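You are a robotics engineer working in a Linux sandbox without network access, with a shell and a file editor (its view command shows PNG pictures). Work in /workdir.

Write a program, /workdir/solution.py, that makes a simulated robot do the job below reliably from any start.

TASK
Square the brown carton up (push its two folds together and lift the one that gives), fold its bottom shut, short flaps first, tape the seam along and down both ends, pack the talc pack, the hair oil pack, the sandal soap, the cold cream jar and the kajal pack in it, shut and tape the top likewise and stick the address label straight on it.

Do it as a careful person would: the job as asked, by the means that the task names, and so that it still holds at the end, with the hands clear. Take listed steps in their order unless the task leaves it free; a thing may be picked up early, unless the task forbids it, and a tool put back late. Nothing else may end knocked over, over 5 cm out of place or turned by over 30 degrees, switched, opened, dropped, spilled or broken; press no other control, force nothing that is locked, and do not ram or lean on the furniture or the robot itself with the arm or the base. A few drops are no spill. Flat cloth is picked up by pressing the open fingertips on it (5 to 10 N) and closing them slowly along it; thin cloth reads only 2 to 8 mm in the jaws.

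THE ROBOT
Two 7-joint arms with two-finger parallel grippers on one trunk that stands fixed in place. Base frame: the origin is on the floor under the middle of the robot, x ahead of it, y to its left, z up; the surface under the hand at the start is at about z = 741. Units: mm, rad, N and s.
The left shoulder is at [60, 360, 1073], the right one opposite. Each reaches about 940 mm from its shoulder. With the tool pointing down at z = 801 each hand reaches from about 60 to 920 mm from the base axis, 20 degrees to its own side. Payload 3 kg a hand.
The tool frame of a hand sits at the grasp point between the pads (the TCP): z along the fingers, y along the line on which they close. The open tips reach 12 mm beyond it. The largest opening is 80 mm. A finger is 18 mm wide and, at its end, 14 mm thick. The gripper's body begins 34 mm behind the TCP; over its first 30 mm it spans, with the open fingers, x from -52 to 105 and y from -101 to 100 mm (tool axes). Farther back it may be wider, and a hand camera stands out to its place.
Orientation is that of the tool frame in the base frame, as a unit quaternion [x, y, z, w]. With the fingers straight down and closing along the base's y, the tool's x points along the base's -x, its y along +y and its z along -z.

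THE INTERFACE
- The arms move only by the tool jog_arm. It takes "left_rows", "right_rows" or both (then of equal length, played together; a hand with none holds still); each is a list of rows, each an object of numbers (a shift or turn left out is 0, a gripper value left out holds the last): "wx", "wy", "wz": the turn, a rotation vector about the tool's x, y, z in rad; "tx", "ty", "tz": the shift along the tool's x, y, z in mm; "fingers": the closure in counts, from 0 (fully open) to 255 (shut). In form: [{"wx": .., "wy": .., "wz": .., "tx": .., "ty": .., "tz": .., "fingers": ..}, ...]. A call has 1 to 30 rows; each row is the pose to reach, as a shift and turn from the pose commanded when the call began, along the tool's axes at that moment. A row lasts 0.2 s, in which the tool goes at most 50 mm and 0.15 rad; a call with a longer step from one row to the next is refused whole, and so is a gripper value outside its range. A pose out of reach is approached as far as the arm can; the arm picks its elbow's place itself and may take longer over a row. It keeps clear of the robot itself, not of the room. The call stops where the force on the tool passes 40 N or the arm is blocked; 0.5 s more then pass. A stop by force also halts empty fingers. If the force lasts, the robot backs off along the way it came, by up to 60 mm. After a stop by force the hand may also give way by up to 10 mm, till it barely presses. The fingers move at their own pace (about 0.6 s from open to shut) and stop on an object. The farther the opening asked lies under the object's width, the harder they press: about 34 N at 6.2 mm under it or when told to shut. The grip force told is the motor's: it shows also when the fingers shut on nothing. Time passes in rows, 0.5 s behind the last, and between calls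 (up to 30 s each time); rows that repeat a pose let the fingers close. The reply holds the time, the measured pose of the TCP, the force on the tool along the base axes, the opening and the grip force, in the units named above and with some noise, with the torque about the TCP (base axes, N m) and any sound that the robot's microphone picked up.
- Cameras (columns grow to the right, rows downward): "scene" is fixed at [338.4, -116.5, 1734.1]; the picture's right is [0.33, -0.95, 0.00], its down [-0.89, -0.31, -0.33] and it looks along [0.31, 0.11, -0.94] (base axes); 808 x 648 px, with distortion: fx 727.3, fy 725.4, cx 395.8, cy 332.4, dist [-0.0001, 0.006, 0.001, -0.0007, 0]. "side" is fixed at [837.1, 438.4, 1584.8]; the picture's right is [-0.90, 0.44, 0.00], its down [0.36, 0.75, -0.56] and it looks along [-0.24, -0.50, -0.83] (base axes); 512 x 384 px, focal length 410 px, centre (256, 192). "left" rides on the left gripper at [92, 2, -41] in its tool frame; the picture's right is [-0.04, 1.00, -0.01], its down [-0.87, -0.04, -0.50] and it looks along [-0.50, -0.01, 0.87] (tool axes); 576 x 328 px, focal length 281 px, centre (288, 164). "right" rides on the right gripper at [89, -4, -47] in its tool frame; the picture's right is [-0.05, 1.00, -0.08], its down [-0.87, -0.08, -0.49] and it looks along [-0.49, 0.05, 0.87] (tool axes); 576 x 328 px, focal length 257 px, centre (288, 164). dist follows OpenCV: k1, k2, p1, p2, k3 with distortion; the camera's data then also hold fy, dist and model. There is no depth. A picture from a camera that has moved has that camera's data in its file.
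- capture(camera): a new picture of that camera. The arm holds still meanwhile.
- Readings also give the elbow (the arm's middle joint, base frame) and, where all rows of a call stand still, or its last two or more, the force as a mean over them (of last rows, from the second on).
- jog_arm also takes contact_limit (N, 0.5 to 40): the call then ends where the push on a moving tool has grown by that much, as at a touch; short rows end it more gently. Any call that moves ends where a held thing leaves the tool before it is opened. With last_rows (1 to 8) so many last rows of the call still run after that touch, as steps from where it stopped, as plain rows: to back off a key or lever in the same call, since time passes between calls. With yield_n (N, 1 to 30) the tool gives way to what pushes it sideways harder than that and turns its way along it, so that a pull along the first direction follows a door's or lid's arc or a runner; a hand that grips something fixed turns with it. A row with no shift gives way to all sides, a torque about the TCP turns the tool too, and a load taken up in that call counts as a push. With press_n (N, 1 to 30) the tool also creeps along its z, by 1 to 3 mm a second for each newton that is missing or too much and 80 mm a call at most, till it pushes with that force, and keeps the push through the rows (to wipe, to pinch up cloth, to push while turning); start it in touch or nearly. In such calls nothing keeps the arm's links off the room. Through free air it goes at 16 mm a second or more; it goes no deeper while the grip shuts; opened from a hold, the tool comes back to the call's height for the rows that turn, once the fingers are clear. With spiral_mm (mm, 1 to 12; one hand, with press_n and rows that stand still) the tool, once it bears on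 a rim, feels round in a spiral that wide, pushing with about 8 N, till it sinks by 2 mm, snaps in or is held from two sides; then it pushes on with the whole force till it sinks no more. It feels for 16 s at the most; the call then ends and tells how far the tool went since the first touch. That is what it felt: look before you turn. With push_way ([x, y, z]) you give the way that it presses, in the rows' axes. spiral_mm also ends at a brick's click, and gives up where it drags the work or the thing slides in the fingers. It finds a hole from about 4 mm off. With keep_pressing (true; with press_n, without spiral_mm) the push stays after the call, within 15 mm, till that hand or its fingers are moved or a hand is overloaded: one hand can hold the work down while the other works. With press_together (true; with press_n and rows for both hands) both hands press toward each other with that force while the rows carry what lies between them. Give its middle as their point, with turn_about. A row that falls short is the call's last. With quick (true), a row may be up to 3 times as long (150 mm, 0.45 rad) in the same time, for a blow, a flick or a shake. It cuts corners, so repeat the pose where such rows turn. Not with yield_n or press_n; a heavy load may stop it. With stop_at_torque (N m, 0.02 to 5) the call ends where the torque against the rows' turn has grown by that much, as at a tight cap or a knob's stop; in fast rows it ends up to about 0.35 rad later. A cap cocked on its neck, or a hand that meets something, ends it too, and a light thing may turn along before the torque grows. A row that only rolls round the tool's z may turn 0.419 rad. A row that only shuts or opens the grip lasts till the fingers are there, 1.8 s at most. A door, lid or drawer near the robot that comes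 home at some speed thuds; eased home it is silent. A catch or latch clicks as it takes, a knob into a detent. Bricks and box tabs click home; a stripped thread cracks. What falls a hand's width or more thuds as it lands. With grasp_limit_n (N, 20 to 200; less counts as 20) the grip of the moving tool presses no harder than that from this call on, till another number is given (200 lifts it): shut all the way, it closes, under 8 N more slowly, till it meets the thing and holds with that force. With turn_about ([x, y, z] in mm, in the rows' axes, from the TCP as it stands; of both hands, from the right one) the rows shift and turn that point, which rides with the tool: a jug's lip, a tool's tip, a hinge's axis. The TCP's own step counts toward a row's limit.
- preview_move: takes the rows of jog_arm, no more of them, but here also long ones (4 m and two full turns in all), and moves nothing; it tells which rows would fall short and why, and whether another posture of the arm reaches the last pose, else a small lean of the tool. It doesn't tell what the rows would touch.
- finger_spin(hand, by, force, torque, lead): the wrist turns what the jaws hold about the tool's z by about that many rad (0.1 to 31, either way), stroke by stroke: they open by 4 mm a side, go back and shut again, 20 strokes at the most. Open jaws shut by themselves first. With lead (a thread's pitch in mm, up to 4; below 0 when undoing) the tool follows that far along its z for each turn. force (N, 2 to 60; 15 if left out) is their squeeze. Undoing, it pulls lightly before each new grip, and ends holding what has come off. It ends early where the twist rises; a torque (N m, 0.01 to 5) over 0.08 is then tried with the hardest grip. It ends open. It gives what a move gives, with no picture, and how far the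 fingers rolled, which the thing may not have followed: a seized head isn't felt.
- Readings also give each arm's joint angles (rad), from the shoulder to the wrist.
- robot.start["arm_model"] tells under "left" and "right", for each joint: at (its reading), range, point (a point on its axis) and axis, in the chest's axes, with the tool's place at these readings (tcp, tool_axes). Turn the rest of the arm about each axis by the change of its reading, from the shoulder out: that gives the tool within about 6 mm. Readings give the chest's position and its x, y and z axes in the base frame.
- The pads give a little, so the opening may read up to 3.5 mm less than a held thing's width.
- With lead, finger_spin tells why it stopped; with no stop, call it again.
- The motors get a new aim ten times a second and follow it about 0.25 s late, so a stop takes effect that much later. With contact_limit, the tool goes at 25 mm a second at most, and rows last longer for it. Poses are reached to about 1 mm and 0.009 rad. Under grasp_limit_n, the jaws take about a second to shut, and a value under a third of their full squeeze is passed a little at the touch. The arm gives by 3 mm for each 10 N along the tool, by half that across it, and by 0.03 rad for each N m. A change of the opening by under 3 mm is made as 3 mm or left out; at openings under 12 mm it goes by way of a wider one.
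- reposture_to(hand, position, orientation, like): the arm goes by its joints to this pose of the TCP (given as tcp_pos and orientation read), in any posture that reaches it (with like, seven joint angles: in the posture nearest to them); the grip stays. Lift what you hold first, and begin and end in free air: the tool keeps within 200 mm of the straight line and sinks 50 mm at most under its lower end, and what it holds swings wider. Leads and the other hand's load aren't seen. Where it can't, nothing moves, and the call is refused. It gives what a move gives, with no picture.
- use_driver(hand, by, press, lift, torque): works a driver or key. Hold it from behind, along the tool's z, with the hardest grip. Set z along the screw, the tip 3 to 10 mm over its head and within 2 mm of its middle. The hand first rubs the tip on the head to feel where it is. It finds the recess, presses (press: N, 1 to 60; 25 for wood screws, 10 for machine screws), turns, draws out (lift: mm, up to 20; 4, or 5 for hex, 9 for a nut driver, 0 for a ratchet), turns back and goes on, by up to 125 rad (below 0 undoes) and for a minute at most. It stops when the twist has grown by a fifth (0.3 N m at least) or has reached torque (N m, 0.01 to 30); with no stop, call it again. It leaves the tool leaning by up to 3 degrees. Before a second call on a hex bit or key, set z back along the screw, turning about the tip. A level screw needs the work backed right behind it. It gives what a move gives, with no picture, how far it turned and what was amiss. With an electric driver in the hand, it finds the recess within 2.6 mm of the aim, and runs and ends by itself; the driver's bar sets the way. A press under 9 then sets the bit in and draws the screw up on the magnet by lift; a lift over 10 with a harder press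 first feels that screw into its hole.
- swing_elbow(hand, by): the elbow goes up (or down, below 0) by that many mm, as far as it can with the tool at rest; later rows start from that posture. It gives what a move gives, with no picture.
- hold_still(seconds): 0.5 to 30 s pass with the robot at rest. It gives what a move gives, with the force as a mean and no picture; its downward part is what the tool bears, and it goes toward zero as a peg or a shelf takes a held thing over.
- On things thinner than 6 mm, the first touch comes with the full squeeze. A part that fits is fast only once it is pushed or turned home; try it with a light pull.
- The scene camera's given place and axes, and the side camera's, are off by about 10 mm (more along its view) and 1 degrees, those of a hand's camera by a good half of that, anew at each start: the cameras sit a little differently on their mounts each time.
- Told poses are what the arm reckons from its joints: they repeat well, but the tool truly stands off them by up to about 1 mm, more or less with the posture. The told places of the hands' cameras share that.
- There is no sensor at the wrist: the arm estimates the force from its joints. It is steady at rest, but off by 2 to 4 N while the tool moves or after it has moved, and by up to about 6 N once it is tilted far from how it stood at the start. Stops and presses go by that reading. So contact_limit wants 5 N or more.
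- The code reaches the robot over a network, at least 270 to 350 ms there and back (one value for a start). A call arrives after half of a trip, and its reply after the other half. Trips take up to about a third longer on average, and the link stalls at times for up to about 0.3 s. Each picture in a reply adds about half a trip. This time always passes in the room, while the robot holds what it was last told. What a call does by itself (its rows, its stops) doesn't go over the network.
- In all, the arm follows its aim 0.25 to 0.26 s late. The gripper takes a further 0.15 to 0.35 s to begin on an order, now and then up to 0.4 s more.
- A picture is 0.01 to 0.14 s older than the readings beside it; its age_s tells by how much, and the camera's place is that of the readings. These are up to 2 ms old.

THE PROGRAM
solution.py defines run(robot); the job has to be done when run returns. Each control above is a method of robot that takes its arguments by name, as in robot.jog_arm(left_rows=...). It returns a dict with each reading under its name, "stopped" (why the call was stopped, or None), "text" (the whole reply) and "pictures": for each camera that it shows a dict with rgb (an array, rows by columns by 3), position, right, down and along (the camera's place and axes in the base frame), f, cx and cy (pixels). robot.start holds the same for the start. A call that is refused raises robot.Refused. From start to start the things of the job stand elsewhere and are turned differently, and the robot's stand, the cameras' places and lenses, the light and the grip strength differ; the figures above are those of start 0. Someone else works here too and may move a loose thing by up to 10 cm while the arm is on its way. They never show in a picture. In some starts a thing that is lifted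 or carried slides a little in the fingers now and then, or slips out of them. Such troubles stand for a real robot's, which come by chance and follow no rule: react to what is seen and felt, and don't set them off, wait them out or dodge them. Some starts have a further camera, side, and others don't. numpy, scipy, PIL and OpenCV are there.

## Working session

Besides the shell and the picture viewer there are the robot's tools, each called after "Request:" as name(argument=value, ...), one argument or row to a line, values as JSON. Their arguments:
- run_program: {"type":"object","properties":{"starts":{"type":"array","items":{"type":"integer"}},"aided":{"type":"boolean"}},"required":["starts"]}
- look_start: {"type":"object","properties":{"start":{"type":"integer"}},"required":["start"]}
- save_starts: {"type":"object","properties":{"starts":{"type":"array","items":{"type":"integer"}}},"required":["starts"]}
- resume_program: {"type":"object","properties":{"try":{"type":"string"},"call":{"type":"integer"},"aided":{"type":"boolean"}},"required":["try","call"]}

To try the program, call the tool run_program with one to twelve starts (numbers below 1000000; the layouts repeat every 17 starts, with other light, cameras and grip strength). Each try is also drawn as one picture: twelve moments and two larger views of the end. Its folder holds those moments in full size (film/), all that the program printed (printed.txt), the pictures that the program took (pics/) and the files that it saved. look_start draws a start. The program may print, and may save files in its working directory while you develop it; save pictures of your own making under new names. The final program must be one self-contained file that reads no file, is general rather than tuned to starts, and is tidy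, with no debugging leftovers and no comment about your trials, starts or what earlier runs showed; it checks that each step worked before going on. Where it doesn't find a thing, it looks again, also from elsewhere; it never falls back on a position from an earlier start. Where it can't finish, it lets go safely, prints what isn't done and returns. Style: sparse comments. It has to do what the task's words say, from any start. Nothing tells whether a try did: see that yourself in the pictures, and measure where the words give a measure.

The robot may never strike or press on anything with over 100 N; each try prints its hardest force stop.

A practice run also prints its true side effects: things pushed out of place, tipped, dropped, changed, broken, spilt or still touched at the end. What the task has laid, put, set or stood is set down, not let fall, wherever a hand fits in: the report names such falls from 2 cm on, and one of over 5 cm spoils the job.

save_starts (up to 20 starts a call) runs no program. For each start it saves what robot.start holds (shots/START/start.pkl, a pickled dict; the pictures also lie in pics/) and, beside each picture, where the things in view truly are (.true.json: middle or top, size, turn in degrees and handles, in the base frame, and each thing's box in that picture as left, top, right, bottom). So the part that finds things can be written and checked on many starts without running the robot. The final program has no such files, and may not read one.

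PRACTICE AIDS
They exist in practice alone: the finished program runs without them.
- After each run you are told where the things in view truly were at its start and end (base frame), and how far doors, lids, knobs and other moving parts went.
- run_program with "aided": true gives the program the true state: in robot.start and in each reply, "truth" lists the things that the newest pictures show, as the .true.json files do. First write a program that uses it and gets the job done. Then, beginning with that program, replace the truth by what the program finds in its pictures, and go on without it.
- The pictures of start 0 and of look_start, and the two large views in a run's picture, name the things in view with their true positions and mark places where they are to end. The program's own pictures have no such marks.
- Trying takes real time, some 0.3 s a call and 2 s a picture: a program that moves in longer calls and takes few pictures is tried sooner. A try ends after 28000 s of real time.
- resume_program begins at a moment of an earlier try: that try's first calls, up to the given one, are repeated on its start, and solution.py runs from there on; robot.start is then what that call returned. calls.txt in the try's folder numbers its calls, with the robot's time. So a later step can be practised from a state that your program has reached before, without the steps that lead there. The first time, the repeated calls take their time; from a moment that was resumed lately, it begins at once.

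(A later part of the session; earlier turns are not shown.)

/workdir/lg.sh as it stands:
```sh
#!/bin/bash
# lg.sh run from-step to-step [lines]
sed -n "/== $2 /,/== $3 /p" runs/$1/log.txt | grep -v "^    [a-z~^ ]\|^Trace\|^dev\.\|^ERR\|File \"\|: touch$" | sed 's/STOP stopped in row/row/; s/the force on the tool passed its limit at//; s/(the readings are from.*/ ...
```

Request:
resume_program(
  try="086_start176",
  call=169,
  aided=true,
)

```text
start 176: the program ran to its end; ended at 723 s after 169 calls; force stops 0; side effects: none; picture: runs/087_start176/film.png
truly, at the start (base frame, mm): brown carton middle [712.0, -253.0, 750.0], turned -102.0 degrees; talc pack middle [635.0, -51.0, 763.0], turned 162.0 degrees; brown carton inside top [671.0, -244.0, 826.0], turned -102.0 degrees; hair oil pack middle [575.0, 127.0, 766.0], turned 88.0 degrees; sandal soap middle [745.0, 47.0, 761.0], turned -21.0 degrees; cold cream jar middle [652.0, 172.0, 766.0], turned -170.0 degrees; kajal pack middle [853.0, -47.0, 758.0], turned 43.0 degrees; address label middle [857.0, 103.0, 823.0], turned -79.0 degrees; brown carton back bottom flap middle [597.0, -382.0, 759.0], turned to 0.0 degrees (shut 90.0, open 0.0); brown carton front bottom flap middle [628.0, -235.0, 750.0], turned to 0.0 degrees (shut 90.0, open 0.0); brown carton left bottom flap middle [639.0, -202.0, 756.0], turned to 0.0 degrees (shut 90.0, open 0.0); brown carton back wall middle [682.0, -400.0, 759.0], turned to 178.0 degrees (shut 90.0, open 0.0); brown carton left wall middle [719.0, -218.0, 756.0], turned to 2.0 degrees (shut 90.0, open 0.0); brown carton back top flap middle [766.0, -417.0, 759.0], turned to 0.0 degrees (shut 90.0, open 0.0); brown carton front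 top flap middle [797.0, -270.0, 750.0], turned to 0.0 degrees (shut 90.0, open 0.0); brown carton left top flap middle [800.0, -235.0, 756.0], turned to 0.0 degrees (shut 90.0, open 0.0)
truly, at the end (base frame, mm): brown carton middle [631.0, -355.0, 872.0], turned -9.0 degrees; talc pack middle [600.0, 261.0, 763.0], turned -155.0 degrees; brown carton inside top [643.0, -279.0, 914.0], turned -9.0 degrees; hair oil pack middle [575.0, 127.0, 766.0], turned 88.0 degrees; sandal soap middle [745.0, 47.0, 761.0], turned -21.0 degrees; cold cream jar middle [652.0, 172.0, 766.0], turned -170.0 degrees; kajal pack middle [639.0, 0.0, 758.0], turned 0.0 degrees; address label middle [857.0, 103.0, 823.0], turned -79.0 degrees; brown carton front bottom flap middle [637.0, -317.0, 920.0], turned to 90.3 degrees (shut 90.0, open 0.0); brown carton right bottom flap middle [716.0, -290.0, 916.0], turned to 90.0 degrees (shut 90.0, open 0.0); brown carton back bottom flap middle [649.0, -241.0, 920.0], turned to 90.3 degrees (shut 90.0, open 0.0); brown carton left bottom flap middle [570.0, -268.0, 916.0], turned to 90.0 degrees (shut 90.0, open 0.0); brown carton back wall middle [655.0, -203.0, 872.0], turned to 90.2 degrees (shut 90.0, open 0.0); brown carton right wall middle [754.0, -296.0, 872.0], turned to 89.8 degrees (shut 90.0, open 0.0); brown carton left wall middle [533.0, -262.0, 872.0], turned to 89.8 degrees (shut 90.0, open 0.0); brown carton front top flap middle [631.0, -354.0, 785.0], turned to 1.1 degrees (shut 90.0, open 0.0)
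truly, parts that move: brown carton back bottom flap turns from 90 (shut) to 0 (open) degrees: 0 at the start, 0 to 90.3 on the way, 90.3 at the end; brown carton front bottom flap turns from 90 (shut) to 0 (open) degrees: 0 at the start, 0 to 90.3 on the way, 90.3 at the end; brown carton left bottom flap turns from 90 (shut) to 0 (open) degrees: 0 at the start, 0 to 99.6 on the way, 90 at the end; brown carton back wall turns from 90 (shut) to 0 (open) degrees: 178 at the start, 47.9 to 178 on the way, 90.2 at the end; brown carton left wall turns from 90 (shut) to 0 (open) degrees: 2 at the start, 2 to 132.1 on the way, 89.8 at the end; brown carton back top flap turns from 90 (shut) to 0 (open) degrees: 0 at the start, -3.1 to 3.6 on the way, 0.5 at the end; brown carton front top flap turns from 90 (shut) to 0 (open) degrees: 0 at the start, -3.7 to 3.4 on the way, 1.1 at the end; brown carton left top flap turns from 90 (shut) to 0 (open) degrees: 0 at the start, 0 to 0 on the way, 0 at the end
Trying to tape the bottom: the tape doesn't come off the gun.
END 722.7 404
```

```bash
cd /workdir && W=600 ./lg.sh 087_start176 5 6 22
```

```text
== 5 tape the bottom [169] 394s real 0
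 [183] see carton 642 -280 81 [174 1 44 84 46 86] q80 e(-1.0 0.9 -0.1) a90 bb44 fb44 lb86 rb86
 [185] see tape gun 649 -691 5 [0] q91 e(0.3 -0.6 0.4)
 [190] slid gun [-0.8 -0.5 4.3 -0.9 0. 2. ] 21.0
 hold 17 [ 0.2 -0.3 21.8]
 (1 -25) (2 -57) (4 -62) (6 -83) [204] slid gun [-0.2 1.2 -0.7 -0.2 -2.8 0.4] 20.7
 (7 -72) (8 -81) (10 -75) (12 -78) (13 -80) (14 -68) (16 -70) -44:16.0:1 [211] slid gun [ 0.6 2.4 0.4 -0.6 -2.4 -0.4] 21.0
 -28:17.5:2 (18 -73) -9:17.5:3 [214] slid gun [-2. -3.6 -0.4 -1.9 4.4 0.9] 20.7
 -105:0.6:4 -86:0.6:5 -67:0.6:6 -48:0.6:7 hold 17 [-0.5 2. 25.2]
 -29:0.6:8 -10:0.6:9 10:0.6:10 29:0.6:11 48:0.6:12 67:0.6:13 86:0.6:14 105:0.6:15 (1 29) (2 57) (4 54) [238] slid gun [-2.1 -1.1 -0.9 -1. 2.8 -0.2] 21.1
 (6 62) (7 58) (8 54) (10 54) [242] slid gun [-0.8 -2.3 0.4 -0.6 2.1 0.5] 20.9
 (12 63) (13 65) (14 71) (16 73) [246] slid gun [-1.4 -2.5 0. -0.8 2.6 -0.3] 20.9
 (18 74) (19 73) -9:19.0:15 -26:19.0:15 [261] slid gun [ 0.4 4.7 0.1 -0.3 -6.6 -0. ] 21.2
 [262] 553.5 jog_arm R [ 589.6 -496.2 1153.9] F[ 0.6 1.4 -1.3] w22.1 heard: snap
 [264] slid gun [-1.1 2. 3.1 -0.3 0. -4.4] 21.0
 [265] slid gun [ 0.2 -1.1 0.3 -0.6 -1.4 2.5] 21.0
 [267] slid gun [-0. 0.2 -2.8 -0.9 0.2 2.3] 21.4
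 !! job:67 tape:74 tape:127 tape:113
Trying to tape the bottom: the tape doesn't come off the gun.
== 5 tape the bottom [275] 586s real 233
 [279] see carton 643 -278 81 [174 1 79 83 71 83] q77 e(-0.5 0.4 -0.2) a90 
 [281] see tape gun 656 -690 6 [0] q93 e(-0.5 -0.7 0.9)
```

```bash
cd /workdir && wc -l src/*.py dev.py exp/full.py && cat exp/full.py && cat solution.py
```

```text
   99 src/a_base.py
   88 src/a_kin.py
  175 src/b_arms.py
  207 src/c_cam.py
   52 src/d_shapes.py
  262 src/e_carton.py
  131 src/f_tape.py
  240 src/g_goods.py
  237 src/h_eyes.py
  176 src/i_job.py
  270 dev.py
    3 exp/full.py
 1940 total
import sys; sys.path.insert(0,'/workdir')
from dev import *
def run(robot): quiet_run(robot,1)
import sys; sys.path.insert(0,'/workdir')
from dev import *
def run(robot): quiet_run(robot,1,state='/workdir/runs/086_start176/state05.pkl',last=5)
```

```bash
cd /workdir && cat src/a_base.py src/a_kin.py src/b_arms.py
```

```text
import re
from itertools import combinations, product

import cv2
import numpy as np
from scipy import ndimage
from scipy.optimize import least_squares
from scipy.spatial.transform import Rotation

HANDS = ("left", "right")
EX, EY, EZ = np.eye(3)
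rad, deg = np.radians, np.degrees
SIDES = tuple(zip(HANDS, (1, -1)))
TABLE = 741.0


class Failed(Exception):
    pass


class Unseen(Failed):
    pass


# ---------------------------------------------------------------- geometry

def unit(v):
    v = np.asarray(v, float)
    return v / np.linalg.norm(v)


def sin(angle):
    return np.sin(rad(angle))


def cos(angle):
    return np.cos(rad(angle))


def wrap(angle, period=360.0):
    return (angle + period / 2) % period - period / 2


def heading(v):
    return deg(np.arctan2(v[1], v[0]))


def rot(axis, angle):
    return cv2.Rodrigues(unit(axis) * rad(angle))[0]


def pose(p=(0, 0, 0), R=np.eye(3)):
    T = np.eye(4)
    T[:3, :3], T[:3, 3] = R, p
    return T


def inv(T):
    return pose(-T[:3, :3].T @ T[:3, 3], T[:3, :3].T)


def apply(T, points):
    return np.asarray(points, float) @ T[:3, :3].T + T[:3, 3]


def flat_pose(x, y, z, yaw):
    return pose((x, y, z), rot(EZ, yaw))


def shifted(T, by):
    return pose(T[:3, 3] + np.asarray(by, float), T[:3, :3])


def turn_about(point, axis, angle):
    R = rot(axis, angle)
    return pose(np.asarray(point, float) - R @ point, R)


def aim(z, x):
    """Tool axes with the fingers along z and the camera's side toward x."""
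    z = unit(z)
    y = unit(np.cross(z, x))
    return np.column_stack([np.cross(y, z), y, z])


def rotvec(R):
    return Rotation.from_matrix(R).as_rotvec()


def gap(A, B):
    return np.linalg.norm(A[:3, 3] - B[:3, 3]), np.linalg.norm(rotvec(A[:3, :3].T @ B[:3, :3]))


def blend(A, B, s):
    turn = Rotation.from_rotvec(rotvec(A[:3, :3].T @ B[:3, :3]) * s).as_matrix()
    return pose(A[:3, 3] * (1 - s) + B[:3, 3] * s, A[:3, :3] @ turn)


DOWN = aim(-EZ, -EX)


class Chain:
    """One arm's joints, to foresee what it can reach."""

    def __init__(self, model, chest):
        self.zero = np.array(model["at"])
        self.low, self.high = np.array(model["range"]).T
        self.points = apply(chest, model["point"])
        self.axes = np.array([chest[:3, :3] @ unit(a) for a in model["axis"]])
        self.skew = np.array([np.cross(np.eye(3), a) for a in self.axes])
        self.skew2 = self.skew @ self.skew
        self.tool = chest @ pose(model["tcp"], Rotation.from_matrix(np.array(model["tool_axes"]).T).as_matrix())
        self.shoulder = self.points[0]
        self.low[3] = max(self.low[3], 0.55)
        self.wary = np.array([0.1, 0.1, 0.1, 0, 0.1, 0.1, 0.2])

    def forward(self, q):
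        d = (q - self.zero)[:, None, None]
        turns = np.eye(3) + np.sin(d) * self.skew + (1 - np.cos(d)) * self.skew2
        R, p = np.eye(3), np.zeros(3)
        points, axes = np.empty((7, 3)), np.empty((7, 3))
        for i in range(7):
            points[i], axes[i] = R @ self.points[i] + p, R @ self.axes[i]
            R = R @ turns[i]
            p = points[i] - R @ self.points[i]
        return pose(p, R) @ self.tool, points, axes

    def wrist(self, T):
        back = T[:3, 3] - 207 * T[:3, 2]
        toward = self.shoulder - back
        return back + 88 * unit(toward - toward @ T[:3, 2] * T[:3, 2])

    def span(self, T):
        """From the shoulder to the wrist; the stretched arm has 720."""
        return np.linalg.norm(self.wrist(T) - self.shoulder)

    def solve(self, goal, q, steps=25):
        """Joint angles near q for that pose, and by how many mm they miss it."""
        q = q.copy()
        for k in range(steps + 1):
            T, points, axes = self.forward(q)
            error = np.r_[(goal[:3, 3] - T[:3, 3]) / 300, cv2.Rodrigues(goal[:3, :3] @ T[:3, :3].T)[0][:, 0]]
            miss = 300 * np.linalg.norm(error)
            if k == steps or (miss < 0.5 and k >= 2):
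                return q, miss
            J = np.vstack([np.cross(axes, T[:3, 3] - points).T / 300, axes.T])
            ease = 0.3 * (np.maximum(self.low + 0.5 - q, 0) - np.maximum(q - self.high + 0.5, 0)) * (k < steps - 8)
            for _ in range(2):
                back = J.T @ np.linalg.inv(J @ J.T + 0.002 * np.eye(6))
                dq = back @ error + ease - back @ (J @ ease)
                ended = ((q <= self.low) & (dq < 0)) | ((q >= self.high) & (dq > 0))
                if not ended.any():
                    break
                J[:, ended] = 0
            q = np.clip(q + dq / max(1.0, np.abs(dq).max() / 0.3), self.low, self.high)

    def follow(self, q, poses):
        """The posture at the end of the way, and the least room on it; below 0 if the way fails."""
        room, here = 9.0, self.forward(q)[0]
        for goal in poses:
            d, a = gap(here, goal)
            n = int(max(d / 80, a / 0.3)) + 1
            for i in range(n):
                q, miss = self.solve(blend(here, goal, (i + 1) / n), q)
                if miss > 1.5:
                    return q, -miss
                elbow = self.forward(q)[1][3] - self.shoulder
                room = min(room, max(0, (np.minimum(q - self.low, self.high - q) - self.wary).min()), (elbow[2] + 90) / 300,
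                           0.15 + abs(q[5]) / 2)
            here = goal
        return q, room

    def posture(self, poses, near):
        """A posture at the first pose, with the elbow up, from which the others are best followed; and its room."""
        toward = rad(heading(poses[0][:3, 3] - 200 * poses[0][:3, 2] - self.shoulder))
        side = np.sign(self.shoulder[1])
        seeds = [near] + [np.array([toward + side * swing, 0.5, -side * swing, 1.7, q5, 0.9, q7])
                          for swing in (0.0, 0.7) for q5 in (-1.3, 0.0, 1.3) for q7 in (-2.4, 0.8)]
        best = (-np.inf, near, -9.0)
        for seed in seeds:
            q, miss = self.solve(poses[0], seed, 50)
            if miss < 1.0:
                room = self.follow(q, poses)[1]
                score = min(room, 0.5) - 0.02 * np.abs(q - near).sum()
                if score > best[0]:
                    best = (score, q, room)
        return best[1:]


# ---------------------------------------------------------------- arms

class Arms:
    """Moves the tools through poses of the base frame and keeps track of what is commanded."""

    def __init__(self, robot):
        self.robot = robot
        self.last = robot.start
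        self.cmd = {h: self.measured(h) for h in HANDS}
        chest = pose(self.last["chest position"], np.array(self.last["chest axes"]).T)
        self.chain = {h: Chain(self.last["arm_model"][h], chest) for h in HANDS}
        self.high = TABLE + 310
        self.heard, self.taken = [], {}

    def measured(self, hand):
        return pose(self.last[hand + "_tcp_pos"], Rotation.from_quat(self.last[hand + "_orientation"]).as_matrix())

    def force(self, hand):
        return np.array(self.last[hand + "_force"], float)

    def width(self, hand):
        return self.last[hand + "_grip_width"]

    def joints(self, hand):
        return np.array(self.last[hand + "_joint angles"], float)

    def call(self, control, **args):
        reply = getattr(self.robot, control)(**args)
        self.last = {**self.last, **reply}
        for sounds in re.findall(r"heard: (.*)", reply["text"]):
            self.heard += re.findall(r"\w+", sounds)
        for hand in [h for h in self.taken if self.width(h) < 8 or "left the tool" in reply["text"] and h + "_rows" in args]:
            del self.taken[hand]
            self.resync(hand)
            raise Failed(f"what the {hand} hand held has slipped out")
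        return reply

    def rows(self, hand, poses, openings):
        rows = []
        for T, opening in zip(poses, openings):
            D = inv(self.cmd[hand]) @ T
            row = dict(zip(("tx", "ty", "tz", "wx", "wy", "wz"), map(float, np.r_[D[:3, 3], rotvec(D[:3, :3])])))
            if opening is not None:
                row["fingers"] = int(round(255 * (1 - np.clip(opening, 0, 80) / 80)))
            rows.append(row)
        return rows

    def move(self, ways, step=45.0, turn=0.14, opening=None, **options):
        """ways: a pose or a list of poses for each hand, or a list of such with one pose each.
        opening: one for all, or one for each pose. Returns why the move was stopped, or None."""
        if isinstance(ways, list):
            ways = {h: [w[h] for w in ways] for h in ways[0]}
        ways = {h: [w] if isinstance(w, np.ndarray) else list(w) for h, w in ways.items()}
        legs = max(map(len, ways.values()))
        ways = {h: [self.cmd[h]] + w + w[-1:] * (legs - len(w)) for h, w in ways.items()}
        dense, openings = {h: [] for h in ways}, []
        for k in range(legs):
            spans = [gap(w[k], w[k + 1]) for w in ways.values()]
            n = max(1, int(np.ceil(max(max(d / step, a / turn) for d, a in spans) - 1e-6)))
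            openings += [opening[k] if np.ndim(opening) else opening] * n
            for h, w in ways.items():
                dense[h] += [blend(w[k], w[k + 1], (i + 1) / n) for i in range(n)]
        k = 0
        while k < len(openings):
            part = {h: d[k:k + 30] for h, d in dense.items()}
            reply = self.call("jog_arm", **{h + "_rows": self.rows(h, d, openings[k:]) for h, d in part.items()}, **options)
            why = reply["stopped"] or ("out of reach" if "out of reach" in reply["text"] else None)
            for h, d in part.items():
                self.cmd[h] = d[-1]
                if why or "press_n" in options:
                    self.resync(h)
            row = re.search(r"stopped in row (\d+)", reply["text"])
            if why and "left the tool" not in reply["text"]:
                return why
            k += int(row.group(1)) if row else 30
        return None

    def resync(self, hand):
        self.cmd[hand] = self.measured(hand)

    def grip(self, hand, opening, **options):
        self.taken.pop(hand, None)
        self.move({hand: self.cmd[hand]}, opening=opening, **options)

    def take(self, hand, width, force):
        self.grip(hand, 0, grasp_limit_n=force)
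        if abs(self.width(hand) + 1 - width) > 6:
            self.grip(hand, width + 16)
            raise Failed(f"the {hand} hand has missed its hold")
        self.taken[hand] = self.cmd[hand]

    def set_down(self, hand, goal, play=16):
        self.go({hand: shifted(goal, 16 * EZ)}, step=22, turn=0.08)
        self.move({hand: shifted(goal, -EZ)}, step=4, contact_limit=8)
        self.grip(hand, self.width(hand) + play)
        self.go({hand: shifted(goal, 70 * EZ)}, step=22)

    def let_go(self):
        """Backs both hands off, and sets what they hold down where it was taken."""
        for hand in HANDS:
            self.resync(hand)
            if self.width(hand) < 8:
                self.grip(hand, 30)
            if hand not in self.taken and self.cmd[hand][2, 3] < self.high - 50:
                self.move({hand: self.cmd[hand] @ pose((0, 0, -50))}, step=10)
        for hand in sorted(HANDS, key=self.taken.__contains__):
            if hand in self.taken:
                self.bring(hand, [self.taken[hand]], step=22, turn=0.08)
                self.set_down(hand, self.taken[hand])
            self.rest(hand)

    def go(self, ways, **options):
        why = self.move(ways, **options)
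        if why:
            raise Failed("a move was stopped: " + why)

    def reposture(self, hand, goal, q, depth=0):
        try:
            reply = self.call("reposture_to", hand=hand, position=goal[:3, 3].tolist(), like=q.tolist(),
                              orientation=Rotation.from_matrix(goal[:3, :3]).as_quat().tolist())
        except self.robot.Refused as refusal:
            if depth > 2:
                raise Failed(f"the {hand} arm finds no way: {refusal}")
            chain, half = self.chain[hand], (self.joints(hand) + q) / 2
            middle = pose((self.cmd[hand][:3, 3] + goal[:3, 3]) / 2 + 40 * EZ, chain.forward(half)[0][:3, :3])
            half = chain.solve(middle, half, 40)[0]
            self.reposture(hand, chain.forward(half)[0], half, depth + 1)
            return self.reposture(hand, goal, q, depth + 1)
        self.cmd[hand] = goal
        if reply["stopped"]:
            self.resync(hand)
            raise Failed("a move was stopped: " + reply["stopped"])

    def above(self, hand, T):
        inward = unit((self.chain[hand].shoulder - T[:3, 3]) * (1, 1, 0))
        rise = max(self.high - T[2, 3], 0.0)
        return shifted(T, rise * (EZ + 0.12 * inward))

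    def reaches(self, hand, way, room=0.05):
        return self.chain[hand].posture([self.above(hand, way[0])] + way, self.joints(hand))[1] > room

    def bring(self, hand, way, opening=None, **options):
        """Takes the hand over everything to above the way's start, in a posture that can follow the way."""
        chain, goal = self.chain[hand], self.above(hand, way[0])
        if self.cmd[hand][2, 3] < self.high - 1:
            why = self.move({hand: self.above(hand, self.cmd[hand])}, **options)
            if why and (why != "out of reach" or self.cmd[hand][2, 3] < self.high - 200):
                raise Failed("a move was stopped: " + why)
        room = chain.follow(self.joints(hand), [goal] + way)[1]
        if gap(self.cmd[hand], goal)[1] > 2.6:
            room = -1.0
        q, best = chain.posture([goal] + way, self.joints(hand)) if room < 0.3 else (None, room)
        if max(room, best) < 0:
            raise Failed(f"the {hand} hand can't reach {way[0][:3, 3].round()}")
        if room < 0 or room < best - 0.1:
            self.reposture(hand, goal, q)
        why = self.move({hand: goal}, opening=opening, **options)
        if why == "out of reach":
            self.reposture(hand, goal, chain.posture([goal] + way, self.joints(hand))[0])
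            why = self.move({hand: goal}, opening=opening, **options)
        if why:
            raise Failed("a move was stopped: " + why)

    def bring_both(self, ways, opening):
        for hand in HANDS:
            self.bring(hand, [w[hand] for w in ways], opening)
        self.go(ways[0], step=35)

    def rest(self, hand):
        side = 1 if hand == "left" else -1
        place = pose((430, side * 520, self.high + 20), DOWN)
        if gap(self.cmd[hand], place)[0] > 20:
            self.bring(hand, [place])
```

```bash
cd /workdir && cat src/c_cam.py src/d_shapes.py
```

```text
# ---------------------------------------------------------------- pictures
# A colour is log(red / green) + 1j * log(blue / green), counted from the table's.

TALC, OIL, SOAP, JAR, KAJAL = GOODS = ("talc pack", "hair oil pack", "sandal soap", "cold cream jar", "kajal pack")
COLOURS = {TALC: 0.35 + 0.26j, OIL: -0.36 - 0.26j, SOAP: 0.14 - 0.82j, JAR: -0.4 + 0.66j, "card": 0.17 - 0.21j, "red": 0.85 + 0.14j}


def colour_of(log):
    return log[..., 0] - log[..., 1] + 1j * (log[..., 2] - log[..., 1])


class View:
    def __init__(self, picture, hand):
        self.hand, self.rgb = hand, np.ascontiguousarray(picture["rgb"], np.uint8)
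        axes = np.column_stack([picture["right"], picture["down"], picture["along"]])
        self.T = pose(picture["position"], Rotation.from_matrix(axes).as_matrix())
        self.f, self.c = picture["f"], np.array([picture["cx"], picture["cy"]]) - 0.5
        self.log = np.log(cv2.GaussianBlur(self.rgb.astype(np.float32), (0, 0), 0.9) + 3)
        self.clear, self.colours = np.ones(self.rgb.shape[:2], bool), COLOURS

    def project(self, points):
        q = apply(inv(self.T), points)
        return np.clip(q[..., :2] / np.maximum(q[..., 2:], 1.0) * self.f + self.c, -2e4, 2e4)

    def rays(self, pixels):
        """In the camera's axes."""
        return np.column_stack([(pixels - self.c) / self.f, np.ones(len(pixels))])

    def cover(self, parts, grown=0):
        mask = np.zeros(self.clear.shape, np.uint8)
        for part in parts:
            cv2.fillConvexPoly(mask, cv2.convexHull(np.int32(16 * self.project(part))), 1, shift=4)
        return cv2.dilate(mask, np.ones((2 * grown + 1,) * 2)) if grown else mask

    def likeness(self, kind, ignored=()):
        """For each pixel, from 0 to 1, how much it looks like that; nan where it can't tell."""
        colour, light = colour_of(self.log), self.log.max(-1)
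        if kind in COLOURS:
            q = colour / self.colours[kind]
            like = np.minimum(1.2 * q.real - 1.3 * np.maximum(abs(q.imag) - 0.15, 0), 3 * (light + 2))
            if kind == TALC:
                like = np.minimum(like, 4.3 - 2 * q.real)
        elif kind == "table":
            like = np.minimum((0.17 - abs(colour)) / 0.12, (light + 0.9) / 0.4)
        elif kind == "label":
            like = np.exp(self.log.min(-1)) / 1.7
        else:
            around = np.minimum(cv2.morphologyEx(light, cv2.MORPH_CLOSE, np.ones((81, 81))), 0.15)
            like = np.minimum((around - self.log[..., 0] - 0.1) / 0.7, (0.7 - abs(colour)) / 0.15)
            like = cv2.morphologyEx(like, cv2.MORPH_CLOSE, np.ones((5, 5)))
        like = np.clip(like, 0, 1 + (kind == KAJAL)).astype(np.float32)
        like[~self.clear | (self.cover(ignored, 2) > 0)] = np.nan
        return like


def sample(image, pixels):
    return cv2.remap(image, pixels.astype(np.float32), None, cv2.INTER_LINEAR, borderValue=(np.nan,) * 4)


def meet(A, d, B, e):
    """For rays of two cameras: where they pass each other, by what angle they miss, and the sine between them."""
    d, e = (np.einsum("...ij,...j->...i", T[..., :3, :3], v) for T, v in ((A, d), (B, e)))
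    base, across = B[..., :3, 3] - A[..., :3, 3], np.cross(d, e)
    sine = np.linalg.norm(across, axis=-1) + 1e-9
    a, b, miss = (np.sum(v * across, -1) / sine ** 2 for v in (np.cross(base, e), np.cross(base, d), base * sine[:, None]))
    return A[..., :3, 3] + a[:, None] * d, miss / (np.hypot(a, b) + 1e-9), sine


def calibrate(views):
    """How each hand's camera sits off its told place, from marks that two pictures share."""
    marks, pairs, rays = [], [], []
    for view in views:
        grey = cv2.cvtColor(view.rgb, cv2.COLOR_RGB2GRAY)
        points, looks = cv2.SIFT_create(contrastThreshold=0.02, enable_precise_upscale=True).detectAndCompute(
            cv2.convertScaleAbs(grey, alpha=150 / np.percentile(grey, 75)), view.clear.astype(np.uint8))
        marks.append((view.rays(np.array([p.pt for p in points])), np.sqrt(looks / looks.sum(1, keepdims=True))))
    for i, j in combinations(range(len(views)), 2):
        alike = [m for m, second in cv2.BFMatcher().knnMatch(marks[i][1], marks[j][1], 2) if m.distance < 0.8 * second.distance]
        d, e = marks[i][0][[m.queryIdx for m in alike]], marks[j][0][[m.trainIdx for m in alike]]
        point, miss, sine = meet(views[i].T, d, views[j].T, e)
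        good = (abs(miss) < 0.06) & (abs(point[:, 2] - TABLE - 100) < 150) & (abs(point[:, 0] - 875) < 425) & (sine > 0.1)
        if good.sum() >= 5:
            pairs += [(i, j)] * good.sum()
            rays += list(np.stack([d[good], e[good]], 1))
    if len(pairs) < 60:
        raise Failed("the hands' cameras show too little to be calibrated")
    pairs, rays = np.array(pairs), np.array(rays)

    def offsets(x):
        return {hand: pose(5 * p[:3], Rotation.from_rotvec(0.01 * p[3:]).as_matrix()) for hand, p in zip(HANDS, x.reshape(2, 6))}

    def misses(x, kept):
        off = offsets(x)
        T = np.array([view.T @ off[view.hand] for view in views])[pairs[kept]]
        return np.r_[270 * meet(T[:, 0], rays[kept, 0], T[:, 1], rays[kept, 1])[1], 0.3 * x]

    x, kept = np.zeros(12), slice(None)
    for scale in (4, 1, 0.5):
        x = least_squares(misses, x, args=(kept,), loss="cauchy", f_scale=scale).x
        kept = abs(misses(x, slice(None))[:-12]) < 4 * scale
    return offsets(x)


class Fit:
    """Fits a shape's outline to pictures. Its numbers are x, y, z, yaw and what the shape takes to give its convex parts."""

    def __init__(self, views, kind, shape, ignored=()):
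        self.shape = shape
        self.seen = [(view, view.likeness(kind, ignored)) for view in views]
        self.gains = [np.nan_to_num(np.minimum(like, 1) - (0.4 if kind in GOODS else 0.5)) for _, like in self.seen]

    def parts(self, numbers):
        T = flat_pose(*numbers[:4])
        return [apply(T, part) for part in self.shape(*numbers[4:])]

    def plan(self, points, unseen=0.0):
        likes = np.array([sample(like, view.project(points)) for view, like in self.seen]) - unseen
        return np.nansum(likes, 0) / (np.isfinite(likes).sum(0) + 0.5) + unseen

    def matches(self, numbers):
        parts = self.parts(numbers)
        return np.array([gain[view.cover(parts).view(bool)].sum() for (view, _), gain in zip(self.seen, self.gains)])

    def covered(self, numbers):
        """Glare hides a thing's colour from some pictures, so those that speak against it count less."""
        matches = self.matches(numbers)
        return np.maximum(matches, 0.2 * matches).sum()

    def climb(self, guess, spread, scales=(0.6, 0.3, 0.12)):
        def score(x):
            return self.covered(guess + x * spread) - 5 * len(self.seen) * (x[2] ** 2 + np.sum(x[4:] ** 2))

        x = np.zeros(len(guess))
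        best = score(x)
        for scale in scales:
            for _ in range(4):
                before = best
                for k, sign in product(np.flatnonzero(spread), (1, -1)):
                    step = sign * scale * np.eye(len(x))[k]
                    while (trial := score(x + step)) > best + 0.5:
                        x, best = x + step, trial
                if best == before:
                    break
        return guess + x * spread

    def rim(self, view, parts):
        """Points on the outline, as weights of the parts' corners, and the way out at each."""
        corners = np.eye(sum(map(len, parts)))
        weights, normals, first = [], [], 0
        for part in parts:
            pixels = view.project(part)
            hull = cv2.convexHull(pixels.astype(np.float32), returnPoints=False)[:, 0]
            for a, b in zip(hull, np.roll(hull, -1)):
                dx, dy = pixels[b] - pixels[a] + 1e-9
                n = int(np.clip(np.hypot(dx, dy) / 3, 1, 40))
                t = (np.arange(n)[:, None] + 0.5) / n
                weights.append((1 - t) * corners[first + a] + t * corners[first + b])
                normals += [unit((dy, -dx))] * n
            first += len(part)
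        weights, normals = np.vstack(weights), np.array(normals)
        beyond = view.project(weights @ np.vstack(parts))[:, None] + normals[:, None] * np.array([[2.5], [5]])
        free = sample(view.cover(parts).astype(np.float32), beyond).max(1) < 0.3
        return weights[free], normals[free]

    def edges(self, view, like, parts, reach):
        weights, normals = self.rim(view, parts)
        if not len(weights):
            return view, weights, normals, np.zeros(0), np.zeros(0)
        pixels, steps = view.project(weights @ np.vstack(parts)), np.arange(-reach - 1.5, reach + 1.6, 0.5)
        profile = sample(like, pixels[:, None] + normals[:, None] * steps[:, None])
        shown = np.isfinite(profile).all(1)
        fall, steps = profile[shown, :-6] - profile[shown, 6:], steps[3:-3]
        peak = steps[(fall * (1 - 0.3 * (steps / reach) ** 2)).argmax(1)]
        crest = np.maximum(fall, 1e-6) ** 4 * (abs(steps - peak[:, None]) < 2.1)
        at = np.sum(pixels * normals, 1)[shown] + crest @ steps / crest.sum(1)
        return view, weights[shown], normals[shown], at, np.clip(fall.max(1) / 0.25 - 0.4, 0, 1)

    def refine(self, numbers, guess, spread):
        """The numbers that put the outline on the pictures' edges, and the share of it that lies on one."""
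        free = np.flatnonzero(spread)
        numbers, matches = numbers.copy(), self.matches(numbers)
        seen = [pair for pair, match in zip(self.seen, matches) if match > 0 or 2 * np.sum(matches > 0) < np.sum(matches != 0)]

        def misses(numbers):
            corners = np.vstack(self.parts(numbers))
            return np.concatenate([np.sum(view.project(w @ corners) * n, 1) - at for view, w, n, at, _ in found])

        for reach in (7, 5, 3, 3):
            found = [self.edges(view, like, self.parts(numbers), reach) for view, like in seen or self.seen]
            strength = np.concatenate([f[-1] for f in found])
            for _ in range(4):
                miss = misses(numbers)
                J = np.column_stack([misses(numbers + 0.1 * np.eye(len(numbers))[k]) - miss for k in free]) * spread[free] / 0.1
                weight = strength / (3 + len(miss) / 50) / (1 + (3 * miss / reach) ** 2)
                pull = J.T @ (weight * miss) + (numbers - guess)[free] / spread[free]
                numbers[free] -= spread[free] * np.linalg.solve(J.T * weight @ J + np.eye(len(free)), pull)
        return numbers, strength @ (abs(misses(numbers)) < 1.7) / max(len(strength), 25)

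    def best(self, guesses, spread, tried=1):
        spread, fits = np.array(spread, float), []
        for guess in sorted(np.array(guesses, float), key=self.covered)[-tried:]:
            rough = self.climb(guess, spread)
            guess[[0, 1, 3]] = rough[[0, 1, 3]]
            fits.append(self.refine(rough, guess, spread))
        return max(fits, key=lambda fit: fit[1])


# ---------------------------------------------------------------- shapes

def cuboid(xs, ys, zs):
    return np.array(list(product(*[v if np.ndim(v) else (-v, v) for v in (xs, ys, zs)])), float)


def drum(x, y, radius, zs):
    return np.array([(x + radius * cos(a), y + radius * sin(a), z) for a in range(0, 360, 15) for z in zs])


def lattice(xs, ys, zs, pitch=13.0):
    axes = [np.linspace(a, b, int(np.ceil(abs(b - a) / pitch)) + 1) for a, b in (xs, ys, zs)]
    return np.stack(np.meshgrid(*axes), -1).reshape(-1, 3)


HAND = np.vstack([lattice((-18, 18), (-101, 101), (-34, -100), 19), lattice((80, 105), (-14, 14), (-41, -80), 28),
                  lattice((-52, -30), (-21, 21), (-40, -82), 22), lattice((-45, 45), (-88, 45), (-105, -260), 45)])
FINGER = np.array([(x, y, z) for x in (-9, 0, 9) for y, z in ((0, 12), (14, 12), (18, -2), (22, -16), (26, -30))], float)
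WRIST = lattice((-55, 55), (-55, 55), (-60, 0), 37)


def finger(side, opening):
    return (FINGER + opening / 2 * EY) * (1, side, 1)


def outline(chain, T, opening, sides=(1, -1)):
    """Points on a hand and its wrist."""
    return np.vstack([apply(T, np.vstack([HAND] + [finger(s, opening) for s in sides])), chain.wrist(T) + WRIST])


class Block:
    """Something on the table: a frame under its middle, x along its length, and its size."""

    def __init__(self, T, size):
        self.T, self.size = T, np.array(size, float)

    def distance(self, points):
        p = np.abs(apply(inv(self.T), points)) - self.size * (0.5, 0.5, 1)
        return np.linalg.norm(np.maximum(p, 0), axis=-1) + np.minimum(p.max(-1), 0)

    def grown(self, by):
        return Block(self.T, self.size + (2 * by, 2 * by, 0))

    def footprint(self):
        x, y = self.size[:2] / 2
        return apply(self.T, lattice((-x, x), (-y, y), (0, 0)))


def clearance(points, blocks):
    return min((b.distance(points).min() for b in blocks), default=np.inf)
```

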